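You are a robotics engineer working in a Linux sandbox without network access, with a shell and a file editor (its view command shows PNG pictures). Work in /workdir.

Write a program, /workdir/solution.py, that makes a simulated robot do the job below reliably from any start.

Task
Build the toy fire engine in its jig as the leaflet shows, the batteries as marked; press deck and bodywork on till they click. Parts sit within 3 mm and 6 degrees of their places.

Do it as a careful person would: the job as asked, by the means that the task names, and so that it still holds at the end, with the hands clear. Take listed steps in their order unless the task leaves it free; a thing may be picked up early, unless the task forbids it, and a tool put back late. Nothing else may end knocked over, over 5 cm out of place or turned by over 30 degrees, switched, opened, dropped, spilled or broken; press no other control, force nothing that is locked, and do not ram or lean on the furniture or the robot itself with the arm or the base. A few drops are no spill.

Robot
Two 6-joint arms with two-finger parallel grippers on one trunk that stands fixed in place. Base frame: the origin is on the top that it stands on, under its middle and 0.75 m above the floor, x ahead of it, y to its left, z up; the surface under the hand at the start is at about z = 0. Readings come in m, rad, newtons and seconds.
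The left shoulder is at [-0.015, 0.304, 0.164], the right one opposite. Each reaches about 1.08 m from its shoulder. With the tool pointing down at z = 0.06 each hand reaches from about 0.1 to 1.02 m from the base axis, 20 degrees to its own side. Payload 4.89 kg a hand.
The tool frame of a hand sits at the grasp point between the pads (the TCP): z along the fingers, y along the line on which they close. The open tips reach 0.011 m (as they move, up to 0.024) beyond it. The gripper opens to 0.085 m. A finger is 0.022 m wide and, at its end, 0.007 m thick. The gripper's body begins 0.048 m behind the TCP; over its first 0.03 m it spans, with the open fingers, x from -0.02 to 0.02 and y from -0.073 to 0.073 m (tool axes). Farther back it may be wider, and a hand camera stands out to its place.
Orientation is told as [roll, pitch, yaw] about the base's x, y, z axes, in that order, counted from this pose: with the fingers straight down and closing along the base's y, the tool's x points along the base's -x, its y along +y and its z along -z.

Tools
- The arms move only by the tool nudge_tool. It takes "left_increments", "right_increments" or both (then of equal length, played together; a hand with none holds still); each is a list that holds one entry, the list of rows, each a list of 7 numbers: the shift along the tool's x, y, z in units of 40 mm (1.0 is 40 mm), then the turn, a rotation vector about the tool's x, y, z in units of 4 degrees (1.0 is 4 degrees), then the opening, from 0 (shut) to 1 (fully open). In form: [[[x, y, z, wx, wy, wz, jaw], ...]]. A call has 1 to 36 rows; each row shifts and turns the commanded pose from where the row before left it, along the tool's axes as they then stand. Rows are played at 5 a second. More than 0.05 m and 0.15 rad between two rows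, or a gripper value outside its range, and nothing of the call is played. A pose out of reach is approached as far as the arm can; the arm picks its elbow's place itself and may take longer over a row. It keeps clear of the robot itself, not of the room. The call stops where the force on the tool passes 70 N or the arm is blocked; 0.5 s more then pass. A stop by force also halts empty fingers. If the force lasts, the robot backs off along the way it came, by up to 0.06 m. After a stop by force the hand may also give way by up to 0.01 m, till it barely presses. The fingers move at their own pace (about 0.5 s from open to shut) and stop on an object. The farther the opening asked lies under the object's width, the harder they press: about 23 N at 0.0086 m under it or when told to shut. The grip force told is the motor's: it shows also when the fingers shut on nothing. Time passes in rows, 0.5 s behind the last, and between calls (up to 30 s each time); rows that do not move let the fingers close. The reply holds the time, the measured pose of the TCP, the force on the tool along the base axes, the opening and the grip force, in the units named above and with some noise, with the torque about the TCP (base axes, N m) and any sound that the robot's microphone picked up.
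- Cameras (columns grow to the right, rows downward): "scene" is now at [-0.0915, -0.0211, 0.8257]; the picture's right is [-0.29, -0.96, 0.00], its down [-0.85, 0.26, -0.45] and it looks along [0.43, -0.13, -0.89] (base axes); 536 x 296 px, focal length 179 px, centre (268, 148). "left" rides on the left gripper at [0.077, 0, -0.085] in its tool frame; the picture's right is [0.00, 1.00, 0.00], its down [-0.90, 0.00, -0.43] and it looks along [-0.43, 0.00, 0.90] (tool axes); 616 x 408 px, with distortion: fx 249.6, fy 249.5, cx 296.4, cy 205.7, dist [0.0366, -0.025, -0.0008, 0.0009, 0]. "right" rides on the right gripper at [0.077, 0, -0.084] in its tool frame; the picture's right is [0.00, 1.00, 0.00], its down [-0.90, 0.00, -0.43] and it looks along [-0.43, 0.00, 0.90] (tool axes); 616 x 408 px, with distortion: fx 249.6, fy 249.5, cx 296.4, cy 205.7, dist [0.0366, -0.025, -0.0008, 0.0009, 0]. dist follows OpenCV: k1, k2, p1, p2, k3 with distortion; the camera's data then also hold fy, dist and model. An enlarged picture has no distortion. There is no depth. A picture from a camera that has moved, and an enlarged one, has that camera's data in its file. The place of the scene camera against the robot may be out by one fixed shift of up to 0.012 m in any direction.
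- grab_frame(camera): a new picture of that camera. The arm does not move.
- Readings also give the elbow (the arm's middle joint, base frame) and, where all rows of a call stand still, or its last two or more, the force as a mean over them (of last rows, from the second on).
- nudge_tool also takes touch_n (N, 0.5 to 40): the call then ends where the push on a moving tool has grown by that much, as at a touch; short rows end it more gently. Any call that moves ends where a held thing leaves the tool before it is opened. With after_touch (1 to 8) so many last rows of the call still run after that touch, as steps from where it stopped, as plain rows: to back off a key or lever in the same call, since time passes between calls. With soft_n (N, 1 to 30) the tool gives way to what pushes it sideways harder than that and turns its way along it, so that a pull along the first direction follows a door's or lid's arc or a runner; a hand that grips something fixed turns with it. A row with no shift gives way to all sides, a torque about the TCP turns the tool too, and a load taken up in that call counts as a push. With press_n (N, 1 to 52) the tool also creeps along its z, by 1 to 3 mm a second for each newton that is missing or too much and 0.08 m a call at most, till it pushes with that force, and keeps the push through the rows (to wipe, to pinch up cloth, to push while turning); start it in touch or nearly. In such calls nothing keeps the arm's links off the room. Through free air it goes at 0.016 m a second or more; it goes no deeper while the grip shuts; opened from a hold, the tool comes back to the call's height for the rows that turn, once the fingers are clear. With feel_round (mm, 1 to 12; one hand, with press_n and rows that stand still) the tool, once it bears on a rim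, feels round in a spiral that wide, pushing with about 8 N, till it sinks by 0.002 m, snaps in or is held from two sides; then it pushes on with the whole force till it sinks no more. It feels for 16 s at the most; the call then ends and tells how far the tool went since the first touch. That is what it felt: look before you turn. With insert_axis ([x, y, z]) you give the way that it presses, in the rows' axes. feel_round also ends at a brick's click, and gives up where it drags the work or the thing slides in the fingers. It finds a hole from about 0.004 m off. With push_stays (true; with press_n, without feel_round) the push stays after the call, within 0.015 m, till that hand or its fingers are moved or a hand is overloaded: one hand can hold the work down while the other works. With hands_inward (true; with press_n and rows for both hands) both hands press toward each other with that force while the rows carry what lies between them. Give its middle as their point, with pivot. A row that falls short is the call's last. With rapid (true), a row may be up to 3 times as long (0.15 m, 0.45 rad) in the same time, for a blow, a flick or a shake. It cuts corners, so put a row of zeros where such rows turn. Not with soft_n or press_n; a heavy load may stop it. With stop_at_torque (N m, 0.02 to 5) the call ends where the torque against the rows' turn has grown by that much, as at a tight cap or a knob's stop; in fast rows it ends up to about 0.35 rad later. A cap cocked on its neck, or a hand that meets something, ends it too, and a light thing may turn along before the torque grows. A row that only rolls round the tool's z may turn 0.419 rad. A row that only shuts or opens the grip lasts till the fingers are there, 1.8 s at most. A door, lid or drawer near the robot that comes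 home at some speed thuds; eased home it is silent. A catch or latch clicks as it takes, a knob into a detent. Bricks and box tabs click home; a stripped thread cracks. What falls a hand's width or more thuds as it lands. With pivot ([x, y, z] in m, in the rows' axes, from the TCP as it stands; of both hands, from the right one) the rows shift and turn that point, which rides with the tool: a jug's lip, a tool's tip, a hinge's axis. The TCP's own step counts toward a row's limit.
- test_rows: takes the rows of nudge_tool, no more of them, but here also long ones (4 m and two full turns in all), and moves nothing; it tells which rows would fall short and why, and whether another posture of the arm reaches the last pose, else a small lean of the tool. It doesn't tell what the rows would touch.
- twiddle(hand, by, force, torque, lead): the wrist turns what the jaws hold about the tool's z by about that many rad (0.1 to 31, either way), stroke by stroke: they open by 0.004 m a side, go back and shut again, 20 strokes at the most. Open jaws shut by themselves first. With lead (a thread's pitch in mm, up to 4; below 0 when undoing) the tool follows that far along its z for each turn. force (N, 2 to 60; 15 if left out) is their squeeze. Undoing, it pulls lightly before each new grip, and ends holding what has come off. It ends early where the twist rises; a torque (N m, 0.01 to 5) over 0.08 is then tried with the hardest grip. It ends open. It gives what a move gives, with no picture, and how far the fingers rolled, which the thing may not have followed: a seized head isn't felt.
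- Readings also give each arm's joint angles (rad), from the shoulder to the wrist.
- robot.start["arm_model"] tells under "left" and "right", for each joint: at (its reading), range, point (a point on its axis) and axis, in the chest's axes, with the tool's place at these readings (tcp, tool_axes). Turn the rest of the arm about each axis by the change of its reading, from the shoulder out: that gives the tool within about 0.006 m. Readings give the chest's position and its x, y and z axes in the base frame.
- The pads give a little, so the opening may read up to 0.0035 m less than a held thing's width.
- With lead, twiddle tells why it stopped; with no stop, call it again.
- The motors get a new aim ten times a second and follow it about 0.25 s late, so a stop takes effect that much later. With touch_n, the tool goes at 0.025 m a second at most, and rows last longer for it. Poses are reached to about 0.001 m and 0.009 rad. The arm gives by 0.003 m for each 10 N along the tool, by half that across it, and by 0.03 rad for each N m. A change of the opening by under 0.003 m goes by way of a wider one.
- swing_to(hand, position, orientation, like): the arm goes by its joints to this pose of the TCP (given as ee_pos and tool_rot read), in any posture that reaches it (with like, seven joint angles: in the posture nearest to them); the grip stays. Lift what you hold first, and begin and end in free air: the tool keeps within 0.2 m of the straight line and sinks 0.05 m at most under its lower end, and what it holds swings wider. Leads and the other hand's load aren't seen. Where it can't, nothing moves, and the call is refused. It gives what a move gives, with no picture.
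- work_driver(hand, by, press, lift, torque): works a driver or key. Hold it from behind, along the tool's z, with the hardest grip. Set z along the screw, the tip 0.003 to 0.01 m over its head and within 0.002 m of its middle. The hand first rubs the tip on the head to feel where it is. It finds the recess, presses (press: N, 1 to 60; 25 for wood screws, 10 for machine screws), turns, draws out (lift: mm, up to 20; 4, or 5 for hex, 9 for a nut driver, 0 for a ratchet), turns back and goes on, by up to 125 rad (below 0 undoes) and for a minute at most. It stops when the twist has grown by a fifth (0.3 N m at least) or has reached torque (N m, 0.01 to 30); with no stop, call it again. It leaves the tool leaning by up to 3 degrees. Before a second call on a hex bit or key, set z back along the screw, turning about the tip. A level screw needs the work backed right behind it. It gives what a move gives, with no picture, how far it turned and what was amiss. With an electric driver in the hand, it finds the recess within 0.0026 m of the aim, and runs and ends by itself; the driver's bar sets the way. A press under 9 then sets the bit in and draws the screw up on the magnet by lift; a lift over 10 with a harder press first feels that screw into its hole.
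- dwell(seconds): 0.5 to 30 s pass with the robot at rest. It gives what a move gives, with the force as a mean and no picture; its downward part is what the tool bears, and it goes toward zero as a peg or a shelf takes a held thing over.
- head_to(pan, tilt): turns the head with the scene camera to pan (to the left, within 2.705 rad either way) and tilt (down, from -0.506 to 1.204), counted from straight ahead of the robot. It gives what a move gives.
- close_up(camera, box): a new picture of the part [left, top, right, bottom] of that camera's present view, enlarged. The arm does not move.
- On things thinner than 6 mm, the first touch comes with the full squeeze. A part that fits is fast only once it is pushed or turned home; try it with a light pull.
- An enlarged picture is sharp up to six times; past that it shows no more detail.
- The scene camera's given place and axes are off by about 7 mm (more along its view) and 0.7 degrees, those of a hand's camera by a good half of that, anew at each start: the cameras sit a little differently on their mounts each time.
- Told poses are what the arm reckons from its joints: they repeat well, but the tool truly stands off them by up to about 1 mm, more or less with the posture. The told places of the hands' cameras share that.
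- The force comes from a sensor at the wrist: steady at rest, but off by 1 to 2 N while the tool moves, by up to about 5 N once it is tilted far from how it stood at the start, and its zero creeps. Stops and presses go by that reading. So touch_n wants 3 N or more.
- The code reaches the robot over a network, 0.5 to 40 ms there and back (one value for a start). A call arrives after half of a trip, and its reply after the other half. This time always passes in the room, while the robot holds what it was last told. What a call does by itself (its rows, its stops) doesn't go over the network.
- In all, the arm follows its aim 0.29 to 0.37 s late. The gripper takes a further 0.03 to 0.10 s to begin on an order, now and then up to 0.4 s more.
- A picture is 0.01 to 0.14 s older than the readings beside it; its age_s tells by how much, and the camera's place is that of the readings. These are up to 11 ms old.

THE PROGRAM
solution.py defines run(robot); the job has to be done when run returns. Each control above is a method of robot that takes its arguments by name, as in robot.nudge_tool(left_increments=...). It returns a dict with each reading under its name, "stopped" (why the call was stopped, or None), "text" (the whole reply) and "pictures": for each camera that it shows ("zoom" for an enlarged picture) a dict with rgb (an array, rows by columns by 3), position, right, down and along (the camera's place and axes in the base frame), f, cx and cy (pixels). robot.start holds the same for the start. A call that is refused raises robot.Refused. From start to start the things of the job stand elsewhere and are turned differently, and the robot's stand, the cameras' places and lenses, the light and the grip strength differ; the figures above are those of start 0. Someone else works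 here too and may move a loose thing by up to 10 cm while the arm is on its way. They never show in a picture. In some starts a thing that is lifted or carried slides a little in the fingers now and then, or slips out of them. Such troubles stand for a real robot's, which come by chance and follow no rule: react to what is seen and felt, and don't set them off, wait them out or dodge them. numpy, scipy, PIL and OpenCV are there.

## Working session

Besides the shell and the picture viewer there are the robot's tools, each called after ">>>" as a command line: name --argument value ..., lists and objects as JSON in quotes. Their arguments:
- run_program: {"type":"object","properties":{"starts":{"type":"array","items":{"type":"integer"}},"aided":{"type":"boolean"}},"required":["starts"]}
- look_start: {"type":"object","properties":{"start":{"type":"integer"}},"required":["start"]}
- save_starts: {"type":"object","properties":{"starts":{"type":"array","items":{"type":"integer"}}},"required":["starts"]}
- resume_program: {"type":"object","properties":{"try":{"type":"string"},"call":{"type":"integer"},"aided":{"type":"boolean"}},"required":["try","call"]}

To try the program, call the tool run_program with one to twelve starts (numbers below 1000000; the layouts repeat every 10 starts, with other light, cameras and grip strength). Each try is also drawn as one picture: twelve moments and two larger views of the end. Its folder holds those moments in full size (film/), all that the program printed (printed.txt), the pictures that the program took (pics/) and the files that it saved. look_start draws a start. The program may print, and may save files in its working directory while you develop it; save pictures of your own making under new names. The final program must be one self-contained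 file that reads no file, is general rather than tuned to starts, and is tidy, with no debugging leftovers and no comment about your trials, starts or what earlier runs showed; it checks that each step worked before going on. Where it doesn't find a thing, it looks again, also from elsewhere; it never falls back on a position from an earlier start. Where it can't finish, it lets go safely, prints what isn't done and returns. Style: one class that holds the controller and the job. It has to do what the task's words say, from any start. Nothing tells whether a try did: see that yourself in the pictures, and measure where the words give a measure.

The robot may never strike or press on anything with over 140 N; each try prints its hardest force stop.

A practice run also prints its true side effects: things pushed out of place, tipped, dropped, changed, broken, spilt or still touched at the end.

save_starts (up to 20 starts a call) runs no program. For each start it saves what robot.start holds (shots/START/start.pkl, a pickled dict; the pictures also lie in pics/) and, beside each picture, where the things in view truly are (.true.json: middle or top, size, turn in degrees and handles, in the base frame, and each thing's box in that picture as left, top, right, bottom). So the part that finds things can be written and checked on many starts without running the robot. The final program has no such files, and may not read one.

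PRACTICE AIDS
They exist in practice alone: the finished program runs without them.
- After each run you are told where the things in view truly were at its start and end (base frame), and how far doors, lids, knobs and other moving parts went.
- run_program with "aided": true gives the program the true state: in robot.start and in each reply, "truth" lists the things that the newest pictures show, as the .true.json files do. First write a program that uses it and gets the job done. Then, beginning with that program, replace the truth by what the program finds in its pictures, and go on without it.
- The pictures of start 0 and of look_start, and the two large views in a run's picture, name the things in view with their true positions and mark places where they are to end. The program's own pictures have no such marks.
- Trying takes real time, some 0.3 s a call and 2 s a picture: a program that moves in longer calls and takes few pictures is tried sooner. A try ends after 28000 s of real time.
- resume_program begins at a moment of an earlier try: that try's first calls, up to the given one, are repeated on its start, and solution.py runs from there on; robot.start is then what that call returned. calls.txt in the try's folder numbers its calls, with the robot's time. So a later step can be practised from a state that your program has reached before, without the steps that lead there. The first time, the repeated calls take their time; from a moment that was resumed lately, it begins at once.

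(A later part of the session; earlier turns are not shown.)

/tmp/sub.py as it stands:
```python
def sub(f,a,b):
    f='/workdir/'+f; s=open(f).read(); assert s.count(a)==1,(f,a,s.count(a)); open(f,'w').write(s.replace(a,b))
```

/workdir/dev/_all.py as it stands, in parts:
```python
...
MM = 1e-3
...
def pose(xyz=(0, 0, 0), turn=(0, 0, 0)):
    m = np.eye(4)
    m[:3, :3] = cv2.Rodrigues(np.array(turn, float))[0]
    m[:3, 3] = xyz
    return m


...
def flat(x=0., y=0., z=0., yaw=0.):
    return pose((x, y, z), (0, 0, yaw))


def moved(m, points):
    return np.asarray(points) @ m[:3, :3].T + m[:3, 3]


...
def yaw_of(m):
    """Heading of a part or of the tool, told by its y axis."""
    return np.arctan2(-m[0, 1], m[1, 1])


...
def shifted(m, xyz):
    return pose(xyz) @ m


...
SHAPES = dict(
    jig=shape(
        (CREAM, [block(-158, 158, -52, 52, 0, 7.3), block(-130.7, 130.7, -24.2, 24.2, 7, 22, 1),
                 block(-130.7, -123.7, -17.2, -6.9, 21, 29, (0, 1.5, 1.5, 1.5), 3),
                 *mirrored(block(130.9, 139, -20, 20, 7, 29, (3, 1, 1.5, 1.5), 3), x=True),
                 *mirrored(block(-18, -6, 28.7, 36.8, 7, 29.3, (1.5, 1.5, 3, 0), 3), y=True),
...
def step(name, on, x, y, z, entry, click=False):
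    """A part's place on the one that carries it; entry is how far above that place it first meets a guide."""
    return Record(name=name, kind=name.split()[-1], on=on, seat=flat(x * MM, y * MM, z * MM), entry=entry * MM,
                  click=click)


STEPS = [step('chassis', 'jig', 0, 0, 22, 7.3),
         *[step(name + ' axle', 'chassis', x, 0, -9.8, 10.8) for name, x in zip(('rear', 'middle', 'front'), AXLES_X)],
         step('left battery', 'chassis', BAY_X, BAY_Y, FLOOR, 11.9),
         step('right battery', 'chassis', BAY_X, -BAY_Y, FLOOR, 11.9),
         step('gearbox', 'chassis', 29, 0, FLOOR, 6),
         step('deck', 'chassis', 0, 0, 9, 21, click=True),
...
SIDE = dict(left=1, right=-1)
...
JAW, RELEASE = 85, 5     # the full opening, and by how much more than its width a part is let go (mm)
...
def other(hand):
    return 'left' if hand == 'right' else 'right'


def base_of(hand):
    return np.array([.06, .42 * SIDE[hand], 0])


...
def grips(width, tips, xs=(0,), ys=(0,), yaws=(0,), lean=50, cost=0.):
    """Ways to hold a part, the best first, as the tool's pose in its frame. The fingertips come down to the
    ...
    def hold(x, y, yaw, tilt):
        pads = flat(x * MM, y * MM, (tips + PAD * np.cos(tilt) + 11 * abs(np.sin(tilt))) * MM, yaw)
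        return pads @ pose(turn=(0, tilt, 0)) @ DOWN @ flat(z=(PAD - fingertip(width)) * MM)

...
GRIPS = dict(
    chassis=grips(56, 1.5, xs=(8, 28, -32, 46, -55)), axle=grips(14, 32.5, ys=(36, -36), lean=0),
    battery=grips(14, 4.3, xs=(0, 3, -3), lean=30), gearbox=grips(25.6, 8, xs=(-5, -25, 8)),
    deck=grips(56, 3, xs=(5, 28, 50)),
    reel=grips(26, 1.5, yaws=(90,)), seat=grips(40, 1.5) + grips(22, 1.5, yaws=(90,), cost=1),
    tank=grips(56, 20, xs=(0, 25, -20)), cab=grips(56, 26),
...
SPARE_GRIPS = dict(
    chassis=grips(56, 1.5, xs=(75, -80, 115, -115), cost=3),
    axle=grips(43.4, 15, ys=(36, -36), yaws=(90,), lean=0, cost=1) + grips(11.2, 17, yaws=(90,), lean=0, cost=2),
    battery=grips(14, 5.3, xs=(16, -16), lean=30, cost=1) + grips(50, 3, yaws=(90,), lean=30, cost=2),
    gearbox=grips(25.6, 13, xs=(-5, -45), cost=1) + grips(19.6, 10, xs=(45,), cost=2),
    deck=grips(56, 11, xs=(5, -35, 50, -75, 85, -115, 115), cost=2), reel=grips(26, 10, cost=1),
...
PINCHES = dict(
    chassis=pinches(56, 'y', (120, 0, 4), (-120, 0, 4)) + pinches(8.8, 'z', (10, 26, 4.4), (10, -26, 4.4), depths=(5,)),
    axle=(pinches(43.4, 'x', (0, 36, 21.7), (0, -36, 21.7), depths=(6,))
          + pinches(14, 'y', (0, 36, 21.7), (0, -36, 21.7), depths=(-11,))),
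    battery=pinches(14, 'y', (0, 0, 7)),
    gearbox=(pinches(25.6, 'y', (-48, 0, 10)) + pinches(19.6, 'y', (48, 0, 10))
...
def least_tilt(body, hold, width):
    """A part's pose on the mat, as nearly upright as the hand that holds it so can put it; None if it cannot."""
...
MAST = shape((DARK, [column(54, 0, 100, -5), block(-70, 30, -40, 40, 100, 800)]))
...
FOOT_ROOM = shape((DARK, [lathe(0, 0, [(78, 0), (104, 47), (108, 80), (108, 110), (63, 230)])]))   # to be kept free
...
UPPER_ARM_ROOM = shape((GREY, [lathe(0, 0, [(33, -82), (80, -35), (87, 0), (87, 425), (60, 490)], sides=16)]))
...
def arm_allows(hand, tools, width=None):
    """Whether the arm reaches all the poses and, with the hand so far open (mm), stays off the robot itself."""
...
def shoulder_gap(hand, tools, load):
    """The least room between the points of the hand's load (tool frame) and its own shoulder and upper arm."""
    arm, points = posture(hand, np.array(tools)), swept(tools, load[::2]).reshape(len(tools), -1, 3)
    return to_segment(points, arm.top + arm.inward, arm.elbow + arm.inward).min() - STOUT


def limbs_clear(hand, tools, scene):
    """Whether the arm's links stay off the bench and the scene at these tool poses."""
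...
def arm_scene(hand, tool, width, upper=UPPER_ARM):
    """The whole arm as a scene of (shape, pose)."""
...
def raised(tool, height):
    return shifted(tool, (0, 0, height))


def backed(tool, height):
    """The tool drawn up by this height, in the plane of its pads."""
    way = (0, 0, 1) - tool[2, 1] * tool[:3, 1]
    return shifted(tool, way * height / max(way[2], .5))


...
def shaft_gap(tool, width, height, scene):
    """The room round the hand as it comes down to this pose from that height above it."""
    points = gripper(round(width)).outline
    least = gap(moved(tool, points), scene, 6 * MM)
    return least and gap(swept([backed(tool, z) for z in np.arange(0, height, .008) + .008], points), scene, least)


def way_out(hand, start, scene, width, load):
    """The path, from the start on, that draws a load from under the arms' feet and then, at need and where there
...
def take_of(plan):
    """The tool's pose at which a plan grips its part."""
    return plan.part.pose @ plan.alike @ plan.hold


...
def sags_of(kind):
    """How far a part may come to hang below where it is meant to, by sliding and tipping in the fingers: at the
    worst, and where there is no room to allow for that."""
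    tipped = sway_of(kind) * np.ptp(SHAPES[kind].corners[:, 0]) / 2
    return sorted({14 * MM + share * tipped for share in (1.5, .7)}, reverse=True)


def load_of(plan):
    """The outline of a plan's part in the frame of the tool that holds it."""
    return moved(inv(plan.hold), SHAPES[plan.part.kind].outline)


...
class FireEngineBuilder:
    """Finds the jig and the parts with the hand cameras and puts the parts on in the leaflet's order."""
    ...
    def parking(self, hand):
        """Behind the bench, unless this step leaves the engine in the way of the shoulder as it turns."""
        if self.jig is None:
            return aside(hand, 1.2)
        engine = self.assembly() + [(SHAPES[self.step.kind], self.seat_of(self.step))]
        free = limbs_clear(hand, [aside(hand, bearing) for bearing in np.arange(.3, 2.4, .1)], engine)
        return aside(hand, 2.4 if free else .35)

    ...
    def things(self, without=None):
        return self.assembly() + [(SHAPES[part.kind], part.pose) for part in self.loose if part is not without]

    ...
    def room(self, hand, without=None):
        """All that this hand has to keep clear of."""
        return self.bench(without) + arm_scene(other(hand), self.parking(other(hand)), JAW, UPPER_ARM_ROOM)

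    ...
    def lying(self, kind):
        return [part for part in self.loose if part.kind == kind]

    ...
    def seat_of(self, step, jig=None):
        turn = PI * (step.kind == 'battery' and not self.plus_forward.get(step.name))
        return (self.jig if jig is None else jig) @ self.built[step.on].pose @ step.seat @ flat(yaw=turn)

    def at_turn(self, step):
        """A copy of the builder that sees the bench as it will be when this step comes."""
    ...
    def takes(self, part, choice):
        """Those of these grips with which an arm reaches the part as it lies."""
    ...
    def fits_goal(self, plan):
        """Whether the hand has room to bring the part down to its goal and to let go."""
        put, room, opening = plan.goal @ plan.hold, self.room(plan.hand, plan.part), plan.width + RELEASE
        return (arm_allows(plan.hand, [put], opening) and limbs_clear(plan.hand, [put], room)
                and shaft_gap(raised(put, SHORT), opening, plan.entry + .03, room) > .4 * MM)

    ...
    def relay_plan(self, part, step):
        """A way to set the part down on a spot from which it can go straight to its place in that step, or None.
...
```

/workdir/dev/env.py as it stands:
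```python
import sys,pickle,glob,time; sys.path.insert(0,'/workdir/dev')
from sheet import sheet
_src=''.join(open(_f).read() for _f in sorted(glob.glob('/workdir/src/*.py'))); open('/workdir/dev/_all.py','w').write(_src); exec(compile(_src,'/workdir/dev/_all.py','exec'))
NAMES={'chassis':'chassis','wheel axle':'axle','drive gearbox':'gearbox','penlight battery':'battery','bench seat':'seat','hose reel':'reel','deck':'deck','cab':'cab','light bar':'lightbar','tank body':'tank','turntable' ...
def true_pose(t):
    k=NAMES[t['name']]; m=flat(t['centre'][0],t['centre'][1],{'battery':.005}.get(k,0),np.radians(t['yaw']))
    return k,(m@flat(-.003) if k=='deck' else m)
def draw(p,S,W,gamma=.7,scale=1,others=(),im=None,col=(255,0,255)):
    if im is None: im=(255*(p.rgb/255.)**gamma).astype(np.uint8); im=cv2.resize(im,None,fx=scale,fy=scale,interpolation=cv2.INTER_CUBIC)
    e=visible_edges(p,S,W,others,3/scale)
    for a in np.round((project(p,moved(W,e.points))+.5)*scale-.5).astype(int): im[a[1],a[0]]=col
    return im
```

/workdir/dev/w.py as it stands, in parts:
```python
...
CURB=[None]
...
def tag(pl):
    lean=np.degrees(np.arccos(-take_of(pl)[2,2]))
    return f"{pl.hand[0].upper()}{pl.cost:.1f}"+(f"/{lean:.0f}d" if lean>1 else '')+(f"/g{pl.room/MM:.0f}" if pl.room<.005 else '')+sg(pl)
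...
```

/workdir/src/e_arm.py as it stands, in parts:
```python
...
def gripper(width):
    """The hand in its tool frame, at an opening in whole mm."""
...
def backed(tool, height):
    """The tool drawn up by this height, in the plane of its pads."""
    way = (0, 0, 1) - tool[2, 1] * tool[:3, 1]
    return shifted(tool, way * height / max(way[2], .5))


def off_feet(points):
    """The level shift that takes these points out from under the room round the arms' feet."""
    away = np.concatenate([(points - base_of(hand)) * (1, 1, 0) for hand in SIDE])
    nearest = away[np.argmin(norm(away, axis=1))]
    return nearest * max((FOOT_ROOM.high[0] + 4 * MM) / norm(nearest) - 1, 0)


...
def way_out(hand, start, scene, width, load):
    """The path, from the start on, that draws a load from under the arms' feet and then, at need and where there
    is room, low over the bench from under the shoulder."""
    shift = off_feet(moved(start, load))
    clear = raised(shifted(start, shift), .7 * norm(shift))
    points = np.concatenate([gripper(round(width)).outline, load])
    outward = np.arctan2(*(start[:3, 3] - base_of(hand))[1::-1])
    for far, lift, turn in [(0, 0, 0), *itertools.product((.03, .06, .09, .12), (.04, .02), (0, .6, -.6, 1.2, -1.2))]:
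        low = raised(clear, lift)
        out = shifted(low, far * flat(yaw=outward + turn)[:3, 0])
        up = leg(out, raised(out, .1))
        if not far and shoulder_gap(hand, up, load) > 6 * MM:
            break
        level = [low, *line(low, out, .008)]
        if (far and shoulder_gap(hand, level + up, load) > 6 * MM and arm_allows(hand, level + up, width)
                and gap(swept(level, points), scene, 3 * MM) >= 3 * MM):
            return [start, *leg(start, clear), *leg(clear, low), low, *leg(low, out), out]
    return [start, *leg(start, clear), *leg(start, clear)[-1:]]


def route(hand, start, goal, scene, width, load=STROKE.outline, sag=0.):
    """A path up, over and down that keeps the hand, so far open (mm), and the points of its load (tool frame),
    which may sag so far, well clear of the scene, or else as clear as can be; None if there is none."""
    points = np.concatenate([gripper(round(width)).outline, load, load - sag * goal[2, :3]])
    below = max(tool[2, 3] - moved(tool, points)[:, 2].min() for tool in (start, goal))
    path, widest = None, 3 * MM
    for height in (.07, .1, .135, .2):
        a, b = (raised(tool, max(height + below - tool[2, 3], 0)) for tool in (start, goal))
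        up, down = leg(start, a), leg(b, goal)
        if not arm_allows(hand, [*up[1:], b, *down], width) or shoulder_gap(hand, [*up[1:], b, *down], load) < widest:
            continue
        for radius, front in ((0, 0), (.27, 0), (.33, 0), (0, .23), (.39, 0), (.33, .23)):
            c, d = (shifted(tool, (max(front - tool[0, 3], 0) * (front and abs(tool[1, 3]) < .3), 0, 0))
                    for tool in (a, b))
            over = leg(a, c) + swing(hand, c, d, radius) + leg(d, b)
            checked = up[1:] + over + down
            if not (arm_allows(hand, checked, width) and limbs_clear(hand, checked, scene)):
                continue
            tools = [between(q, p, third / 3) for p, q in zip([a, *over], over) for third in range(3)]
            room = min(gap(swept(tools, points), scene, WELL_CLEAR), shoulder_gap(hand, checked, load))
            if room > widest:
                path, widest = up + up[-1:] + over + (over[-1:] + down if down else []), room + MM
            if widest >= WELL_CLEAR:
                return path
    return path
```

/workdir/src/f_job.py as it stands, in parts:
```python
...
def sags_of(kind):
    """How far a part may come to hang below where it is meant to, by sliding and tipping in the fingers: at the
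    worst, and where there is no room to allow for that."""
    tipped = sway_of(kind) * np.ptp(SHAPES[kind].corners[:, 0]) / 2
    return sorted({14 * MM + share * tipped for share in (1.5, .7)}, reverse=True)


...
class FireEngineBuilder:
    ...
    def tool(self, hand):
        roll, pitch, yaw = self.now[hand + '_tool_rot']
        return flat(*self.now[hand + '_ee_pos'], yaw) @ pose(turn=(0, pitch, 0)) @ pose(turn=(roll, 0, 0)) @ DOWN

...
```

```bash
cd /workdir; cat > dev/why4.py <<'EOF'
exec(open('/workdir/dev/w.py').read())
import collections
def load(f):
    b=FireEngineBuilder(Record(start={h+k:[0,0,0] for h in SIDE for k in('_ee_pos','_tool_rot')})); vars(b).update(pickle.load(open(f,'rb'))); b.step=[s for s in STEPS if s.name==b.step.name][0]; CURB[0]=b; return b
def why(b,part):
    k=part.kind; T=b.takes(part,GRIPS[k]+SPARE_GRIPS[k]+PINCHES[k]); C=collections.Counter(); good=[]
    named=[('things',b.things(part)),('fixed',[(b.fixed,flat())]),('bumps',b.bumps),('mast',[(MAST,flat())]),('foot',[(FOOT_ROOM,pose(base_of(h))) for h in SIDE])]
    for pl in T[::max(1,len(T)//600)]:
        take=take_of(pl); tools=[take,backed(take,pl.rise)]; r=[]
        if not all(arm_allows(pl.hand,tools,w) for w in (pl.opening,pl.width)): r.append('allows')
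        if shaft_gap(take,pl.opening,.03,[(SHAPES[k],part.pose)])<2*MM: r.append('self')
        for n,sc in named+[('idle',arm_scene(other(pl.hand),b.parking(other(pl.hand)),JAW,UPPER_ARM_ROOM))]:
            if not limbs_clear(pl.hand,tools,sc): r.append('limb-'+n)
            if min(shaft_gap(take,pl.opening,pl.rise,sc),shaft_gap(take,pl.width,.03,sc))<=1.2*MM: r.append(n)
        C[pl.hand[0],*r]+=1
        if not r: good.append(pl)
    print('  takes',len(T),sorted(C.items(),key=lambda e:len(e[0]))[:12],'good',len(good))
    for p in good[:25]:
        take=take_of(p); out=way_out(p.hand,take,b.room(p.hand,part),p.width,load_of(p))
        print('    ',p.hand[0],p.width,'lean',round(np.degrees(np.arccos(-take[2,2]))),'at',np.round(p.hold[:3,3]/MM),'cost %.1f'%p.cost,'out',np.round((out[-1]-take)[:3,3]/MM),'sg',[round(shoulder_gap(p.hand,[raised(out[-1],z)],load_of(p))/MM) for z in (0,.04,.08,.12)], 'lie', least_tilt(SHAPES[k],p.hold,p.width) is not None)
    return good
if __name__=='__main__':
    b=load(sys.argv[1]); 
    for p in b.lying(sys.argv[2]):
        print(np.round(p.pose[:3,3],3),np.degrees(yaw_of(p.pose)),len(p.barred)); why(b,p); t=time.time(); pl=b.relay_plan(p,[s for s in STEPS if s.kind==p.kind][0]); print(pl and tag(pl),time.time()-t)
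EOF
export OMP_NUM_THREADS=1 OPENBLAS_NUM_THREADS=1; python dev/why4.py runs/033_start176/state_071.pkl ladder > dev/o1.txt & python dev/why4.py runs/033_start177/state_061.pkl deck; wait; cat dev/o1.txt
```

```text
[ 0.092 -0.669  0.   ] 103.0962184320334 0
  takes 360 [(('r',), 287), (('r', 'self'), 17), (('r', 'limb-foot'), 8), (('r', 'allows'), 8), (('l', 'limb-mast', 'limb-foot', 'foot', 'limb-idle', 'idle'), 40)] good 287
     r 56 lean 50 at [-7.  0. 24.] cost 9.9 out [0. 0. 0.] sg [118, 93, 72, 59] lie True
     r 56 lean 50 at [-7.  0. 24.] cost 10.5 out [0. 0. 0.] sg [118, 93, 72, 59] lie True
     r 56 lean 40 at [-5.  0. 25.] cost 6.5 out [0. 0. 0.] sg [116, 90, 70, 56] lie True
     r 56 lean 40 at [-5.  0. 25.] cost 7.1 out [0. 0. 0.] sg [116, 90, 70, 56] lie True
     r 56 lean 30 at [-3.  0. 26.] cost 3.8 out [0. 0. 0.] sg [113, 87, 66, 52] lie True
     r 56 lean 30 at [-3.  0. 26.] cost 4.4 out [0. 0. 0.] sg [113, 87, 66, 52] lie True
     r 56 lean 20 at [-0.  0. 25.] cost 1.9 out [0. 0. 0.] sg [108, 82, 60, 47] lie True
     r 56 lean 20 at [-0.  0. 25.] cost 2.5 out [0. 0. 0.] sg [108, 82, 60, 47] lie True
     r 56 lean 10 at [ 2.  0. 24.] cost 0.8 out [0. 0. 0.] sg [102, 75, 53, 39] lie True
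     r 56 lean 10 at [ 2.  0. 24.] cost 1.4 out [0. 0. 0.] sg [102, 75, 53, 39] lie True
     r 56 lean 10 at [ 2.  0. 24.] cost 0.8 out [0. 0. 0.] sg [102, 75, 53, 39] lie True
     r 56 lean 10 at [ 2.  0. 24.] cost 1.4 out [0. 0. 0.] sg [102, 75, 53, 39] lie True
     r 56 lean 20 at [-0.  0. 25.] cost 1.9 out [0. 0. 0.] sg [108, 82, 60, 47] lie True
     r 56 lean 20 at [-0.  0. 25.] cost 2.5 out [0. 0. 0.] sg [108, 82, 60, 47] lie True
     r 56 lean 30 at [-3.  0. 26.] cost 3.8 out [0. 0. 0.] sg [113, 87, 66, 52] lie True
     r 56 lean 30 at [-3.  0. 26.] cost 4.4 out [0. 0. 0.] sg [113, 87, 66, 52] lie True
     r 56 lean 40 at [-5.  0. 25.] cost 6.5 out [0. 0. 0.] sg [116, 90, 70, 56] lie True
     r 56 lean 40 at [-5.  0. 25.] cost 7.1 out [0. 0. 0.] sg [116, 90, 70, 56] lie True
     r 56 lean 50 at [-7.  0. 24.] cost 9.9 out [0. 0. 0.] sg [118, 93, 72, 59] lie True
     r 56 lean 50 at [-7.  0. 24.] cost 10.5 out [0. 0. 0.] sg [118, 93, 72, 59] lie True
     r 56 lean 40 at [18.  0. 25.] cost 6.9 out [0. 0. 0.] sg [114, 88, 67, 54] lie True
     r 56 lean 40 at [18.  0. 25.] cost 7.5 out [0. 0. 0.] sg [114, 88, 67, 54] lie True
     r 56 lean 30 at [20.  0. 26.] cost 4.2 out [0. 0. 0.] sg [110, 84, 63, 50] lie True
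     r 56 lean 30 at [20.  0. 26.] cost 4.8 out [0. 0. 0.] sg [110, 84, 63, 50] lie True
     r 56 lean 20 at [23.  0. 25.] cost 2.3 out [0. 0. 0.] sg [105, 78, 57, 43] lie True
None 14.509564876556396
[ 0.141 -0.409  0.   ] 80.82171322083218 0
  takes 304 [(('l', 'foot'), 38), (('r', 'foot'), 12), (('l', 'foot', 'idle'), 6), (('r', 'allows', 'foot'), 8), (('l', 'limb-mast', 'foot', 'idle'), 94), (('l', 'limb-mast', 'foot', 'limb-idle'), 6), (('r', 'allows', 'things', 'foot'), 4), (('r', 'allows', 'limb-foot', 'foot'), 2), (('l', 'things', 'limb-mast', 'foot', 'idle'), 4), (('l', 'self', 'limb-mast', 'foot', 'idle'), 2), (('l', 'limb-mast', 'foot', 'limb-idle', 'idle'), 6), (('r', 'allows', 'things', 'limb-foot', 'foot'), 2)] good 0
None 1.2246222496032715
```

```bash
cd /workdir; cat > dev/why5.py <<'EOF'
__name__='x'; exec(open('/workdir/dev/why4.py').read())
b0=load('runs/033_start177/state_061.pkl'); print(b0.jig[:3,3],np.degrees(yaw_of(b0.jig)))
for kind,w,t,XS in (('deck',56,3,(-60,-35,-15,5,28,50,70)),('chassis',56,1.5,(-55,-32,8,28,46))):
  st=[s for s in STEPS if s.kind==kind][0]; b=b0.at_turn(st); b.built={k:v for k,v in b.built.items() if k=='jig' or [s.name for s in STEPS].index(k)<STEPS.index(st)}; goal=b.seat_of(st); part=b.lying(kind)[0]
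  print(kind,sags_of(kind),st.entry)
  for hand in SIDE:
    for x in XS:
        row=[]
        for g in grips(w,t,xs=(x,),lean=40):
            pl=Record(part=part,hand=hand,hold=g.hold,width=w,goal=goal,entry=st.entry); put=goal@g.hold
            if not arm_allows(hand,[put,raised(put,st.entry+.03)]): continue
            row.append(f"{np.degrees(np.arcsin(put[1,2])):.0f}{'a' if put[1,0]>0 else 'b'}:{'' if b.fits_goal(pl) else 'X'}"+'/'.join('%.0f'%(shoulder_gap(hand,[raised(put,z)],load_of(pl))/MM) for z in (st.entry+.02,st.entry+.035,st.entry+.055)))
        if row: print(' ',hand[0],x,' '.join(row))
EOF
export OMP_NUM_THREADS=1 OPENBLAS_NUM_THREADS=1; python dev/why5.py
```

```text
[ 0.27486683 -0.48015175  0.        ] -89.94450173796525
deck [np.float64(0.0539), np.float64(0.03262)] 0.021
  l -60 -40a:X513/513/512 -30a:X514/512/510 -20a:X499/497/492 -10a:X470/465/459 -0a:X421/414/405 0b:X421/414/405 -10b:X470/465/459 -20b:X499/497/492 -30b:X514/512/510 -40b:X513/513/512
  l -35 -40a:X494/494/492 -30a:X493/491/488 -20a:X475/472/467 -10a:X441/436/429 -10b:X441/436/429 -20b:X475/472/467 -30b:X493/491/488 -40b:X494/494/492
  l -15 -40a:X478/477/476 -30a:X475/473/469 -20a:X455/451/446 -10a:X415/409/401 -10b:X415/409/401 -20b:X455/451/446 -30b:X475/473/469 -40b:X478/477/476
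  l 5 -40a:462/461/459 -30a:X456/453/450 -20a:X433/428/423 -10a:X384/378/367 -10b:X384/378/367 -20b:X433/428/423 -30b:X456/453/450 -40b:462/461/459
  l 28 -40a:442/440/438 -30a:X433/430/426 -20a:X404/399/393 -20b:X404/399/393 -30b:X433/430/426 -40b:442/440/438
  l 50 -40a:X422/420/417 -30a:X409/405/401 -20a:X372/366/357 -20b:X372/366/357 -30b:X409/405/401 -40b:X422/420/417
  l 70 -40a:X402/400/396 -30a:X384/381/375 -30b:X384/381/375 -40b:X402/400/396
  r -60 -40a:X143/138/134 10a:X30/21/11 20a:X20/10/-1 30a:X13/5/-6 40a:X9/1/-8 40b:X9/1/-8 30b:X13/5/-6 20b:X20/10/-1 10b:X30/21/11 -40b:X143/138/134
  r -35 10a:X24/14/3 20a:X15/7/-5 30a:X10/2/-8 40a:X8/-0/-8 40b:X8/-0/-8 30b:X10/2/-8 20b:X15/7/-5 10b:X24/14/3
  r -15 10a:X20/10/-1 20a:X12/5/-7 30a:X9/1/-8 40a:7/-1/-9 40b:7/-1/-9 30b:X9/1/-8 20b:X12/5/-7 10b:X20/10/-1
  r 5 10a:16/7/-4 20a:10/2/-8 30a:8/-1/-9 40a:7/-2/-10 40b:7/-2/-10 30b:8/-1/-9 20b:10/2/-8 10b:16/7/-4
  r 28 -0a:20/10/-1 10a:13/5/-7 20a:9/0/-8 30a:7/-1/-10 40a:6/-2/-10 40b:6/-2/-10 30b:7/-1/-10 20b:9/0/-8 10b:13/5/-7 0b:20/10/-1
  r 50 -0a:16/7/-4 10a:10/2/-8 20a:8/-1/-9 30a:7/-2/-10 40a:6/-2/-11 40b:6/-2/-11 30b:7/-2/-10 20b:8/-1/-9 10b:10/2/-8 0b:16/7/-4
  r 70 -0a:X13/5/-6 10a:X9/1/-8 20a:X7/-1/-10 30a:X6/-2/-10 40a:X6/-3/-11 40b:X6/-3/-11 30b:X6/-2/-10 20b:X7/-1/-10 10b:X9/1/-8 0b:X13/5/-6
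chassis [np.float64(0.053000000000000005), np.float64(0.0322)] 0.0073
  l -55 -40a:514/514/513 -30a:516/515/512 -20a:X503/501/497 -10a:X475/471/465 -0a:X427/421/412 0b:X427/421/412 -10b:X475/471/465 -20b:X503/501/497 -30b:516/515/512 -40b:514/514/513
  l -32 -40a:497/496/495 -30a:X497/495/492 -20a:X482/478/474 -10a:X449/444/437 -10b:X449/444/437 -20b:X482/478/474 -30b:X497/495/492 -40b:497/496/495
  l 8 -40a:465/464/462 -30a:X461/459/455 -20a:X439/435/430 -10a:X393/387/377 -10b:X393/387/377 -20b:X439/435/430 -30b:X461/459/455 -40b:465/464/462
  l 28 -40a:X448/447/445 -30a:X441/439/435 -20a:X415/411/404 -20b:X415/411/404 -30b:X441/439/435 -40b:X448/447/445
  l 46 -40a:X432/430/428 -30a:X422/419/415 -20a:X390/385/377 -20b:X390/385/377 -30b:X422/419/415 -40b:X432/430/428
  r -55 20a:X41/29/15 30a:X37/25/10 40a:X35/22/8 40b:35/22/8 30b:37/25/10 20b:41/29/15
  r -32 10a:X44/33/20 20a:X38/26/12 30a:X35/23/8 40a:34/22/6 40b:34/22/6 30b:35/23/8 20b:38/26/12 10b:44/33/20
  r 8 10a:38/27/12 20a:35/23/8 30a:34/21/6 40a:33/21/6 40b:33/21/6 30b:34/21/6 20b:35/23/8 10b:38/27/12
  r 28 10a:37/25/10 20a:34/22/7 30a:33/21/6 40a:32/20/5 40b:32/20/5 30b:33/21/6 20b:34/22/7 10b:37/25/10
  r 46 -0a:X39/27/13 10a:36/24/9 20a:34/22/6 30a:33/21/6 40a:32/20/5 40b:32/20/5 30b:33/21/6 20b:34/22/6 10b:36/24/9 0b:X39/27/13
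```

```bash
cd /workdir; cp -r src src_bak9; cat > /tmp/e1.py <<'EOF'
from sub import sub
sub('src/e_arm.py', '''    """The tool drawn up by this height, in the plane of its pads."""
    way = (0, 0, 1) - tool[2, 1] * tool[:3, 1]
    return shifted(tool, way * height / max(way[2], .5))
''', '''    """The tool drawn up by this height in the plane of its pads; close to an arm's foot, back along its fingers."""
    close = np.clip((.16 - min(norm((tool[:3, 3] - base_of(hand))[:2]) for hand in SIDE)) / .02, 0, 1)
    way = (1 - close) * ((0, 0, 1) - tool[2, 1] * tool[:3, 1]) - close * tool[:3, 2]
    return shifted(tool, way * height / max(way[2], .5))
''')
sub('src/e_arm.py', '''    shift = off_feet(moved(start, load))
    clear = raised(shifted(start, shift), .7 * norm(shift))
    points = np.concatenate([gripper(round(width)).outline, load])
''', '''    points = np.concatenate([gripper(round(width)).outline, load])
    shift = off_feet(moved(start, points))
    clear = raised(shifted(start, shift), .7 * norm(shift))
''')
sub('src/e_arm.py', '''    away = np.concatenate([(points - base_of(hand)) * (1, 1, 0) for hand in SIDE])
''', '''    away = np.concatenate([(points[points[:, 2] < .11] - base_of(hand)) * (1, 1, 0) for hand in SIDE])
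''')
sub('src/e_arm.py', "for height in (.07, .1, .135, .2):", "for height in (.07, .1, .135, .2, .06, .045):")
sub('src/f_job.py', "for share in (1.5, .7)}", "for share in (1.5, .7, .25)}")
EOF
PYTHONPATH=/tmp python /tmp/e1.py
export OMP_NUM_THREADS=1 OPENBLAS_NUM_THREADS=1; python dev/why4.py runs/033_start176/state_071.pkl ladder > dev/o1.txt & python dev/why4.py runs/033_start177/state_061.pkl deck | tail -1; wait; cat dev/o1.txt
```

```text
R0.9/10d 7.29613995552063
[ 0.141 -0.409  0.   ] 80.82171322083218 0
  takes 298 [(('l',), 16), (('r',), 12), (('l', 'foot'), 22), (('l', 'foot', 'idle'), 6), (('r', 'allows', 'foot'), 8), (('l', 'limb-mast', 'foot', 'idle'), 94), (('l', 'limb-mast', 'foot', 'limb-idle'), 6), (('r', 'allows', 'things', 'foot'), 2), (('r', 'allows', 'limb-foot', 'foot'), 2), (('l', 'things', 'limb-mast', 'foot', 'idle'), 4), (('l', 'self', 'limb-mast', 'foot', 'idle'), 2), (('l', 'limb-mast', 'foot', 'limb-idle', 'idle'), 6)] good 28
     l 26 lean 40 at [83.  0. 30.] cost 12.7 out [46. -9. 33.] sg [559, 560, 560, 560] lie True
     l 26 lean 40 at [83.  0. 30.] cost 13.3 out [46. -9. 33.] sg [559, 560, 560, 560] lie True
     l 26 lean 50 at [85.  0. 29.] cost 16.1 out [46. -9. 33.] sg [536, 541, 545, 548] lie True
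     l 26 lean 50 at [85.  0. 29.] cost 16.7 out [46. -9. 33.] sg [536, 541, 545, 548] lie True
     l 26 lean 50 at [85. -0. 29.] cost 16.1 out [46. -9. 33.] sg [536, 541, 545, 548] lie True
     l 26 lean 50 at [85. -0. 29.] cost 16.7 out [46. -9. 33.] sg [536, 541, 545, 548] lie True
     l 26 lean 40 at [83. -0. 30.] cost 12.7 out [46. -9. 33.] sg [559, 560, 560, 560] lie True
     l 26 lean 40 at [83. -0. 30.] cost 13.3 out [46. -9. 33.] sg [559, 560, 560, 560] lie True
     l 26 lean 30 at [80. -0. 31.] cost 10.0 out [46. -9. 33.] sg [568, 566, 563, 560] lie True
     l 26 lean 30 at [80. -0. 31.] cost 10.6 out [46. -9. 33.] sg [568, 566, 563, 560] lie True
     l 26 lean 30 at [85.  0. 29.] cost 8.7 out [46. -9. 33.] sg [570, 568, 566, 563] lie True
     l 26 lean 30 at [85.  0. 29.] cost 9.3 out [46. -9. 33.] sg [570, 568, 566, 563] lie True
     l 26 lean 40 at [89.  0. 27.] cost 8.9 out [46. -9. 33.] sg [559, 561, 562, 562] lie True
     l 26 lean 40 at [89.  0. 27.] cost 9.5 out [46. -9. 33.] sg [559, 561, 562, 562] lie True
     l 26 lean 40 at [89.  0. 27.] cost 8.9 out [46. -9. 33.] sg [559, 561, 562, 562] lie True
     l 26 lean 40 at [89.  0. 27.] cost 9.5 out [46. -9. 33.] sg [559, 561, 562, 562] lie True
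     r 26 lean 40 at [83.  0. 30.] cost 9.7 out [46. -9. 33.] sg [141, 123, 111, 107] lie True
     r 26 lean 40 at [83.  0. 30.] cost 10.3 out [46. -9. 33.] sg [141, 123, 111, 107] lie True
     r 26 lean 50 at [85.  0. 29.] cost 13.1 out [46. -9. 33.] sg [149, 132, 121, 117] lie True
     r 26 lean 50 at [85.  0. 29.] cost 13.7 out [46. -9. 33.] sg [149, 132, 121, 117] lie True
     r 26 lean 50 at [85. -0. 29.] cost 13.1 out [46. -9. 33.] sg [149, 132, 121, 117] lie True
     r 26 lean 50 at [85. -0. 29.] cost 13.7 out [46. -9. 33.] sg [149, 132, 121, 117] lie True
     r 26 lean 40 at [83. -0. 30.] cost 9.7 out [46. -9. 33.] sg [141, 123, 111, 107] lie True
     r 26 lean 40 at [83. -0. 30.] cost 10.3 out [46. -9. 33.] sg [141, 123, 111, 107] lie True
     r 26 lean 40 at [89.  0. 27.] cost 5.9 out [46. -9. 33.] sg [143, 125, 113, 109] lie True
R6.4/40d 22.60290002822876
```

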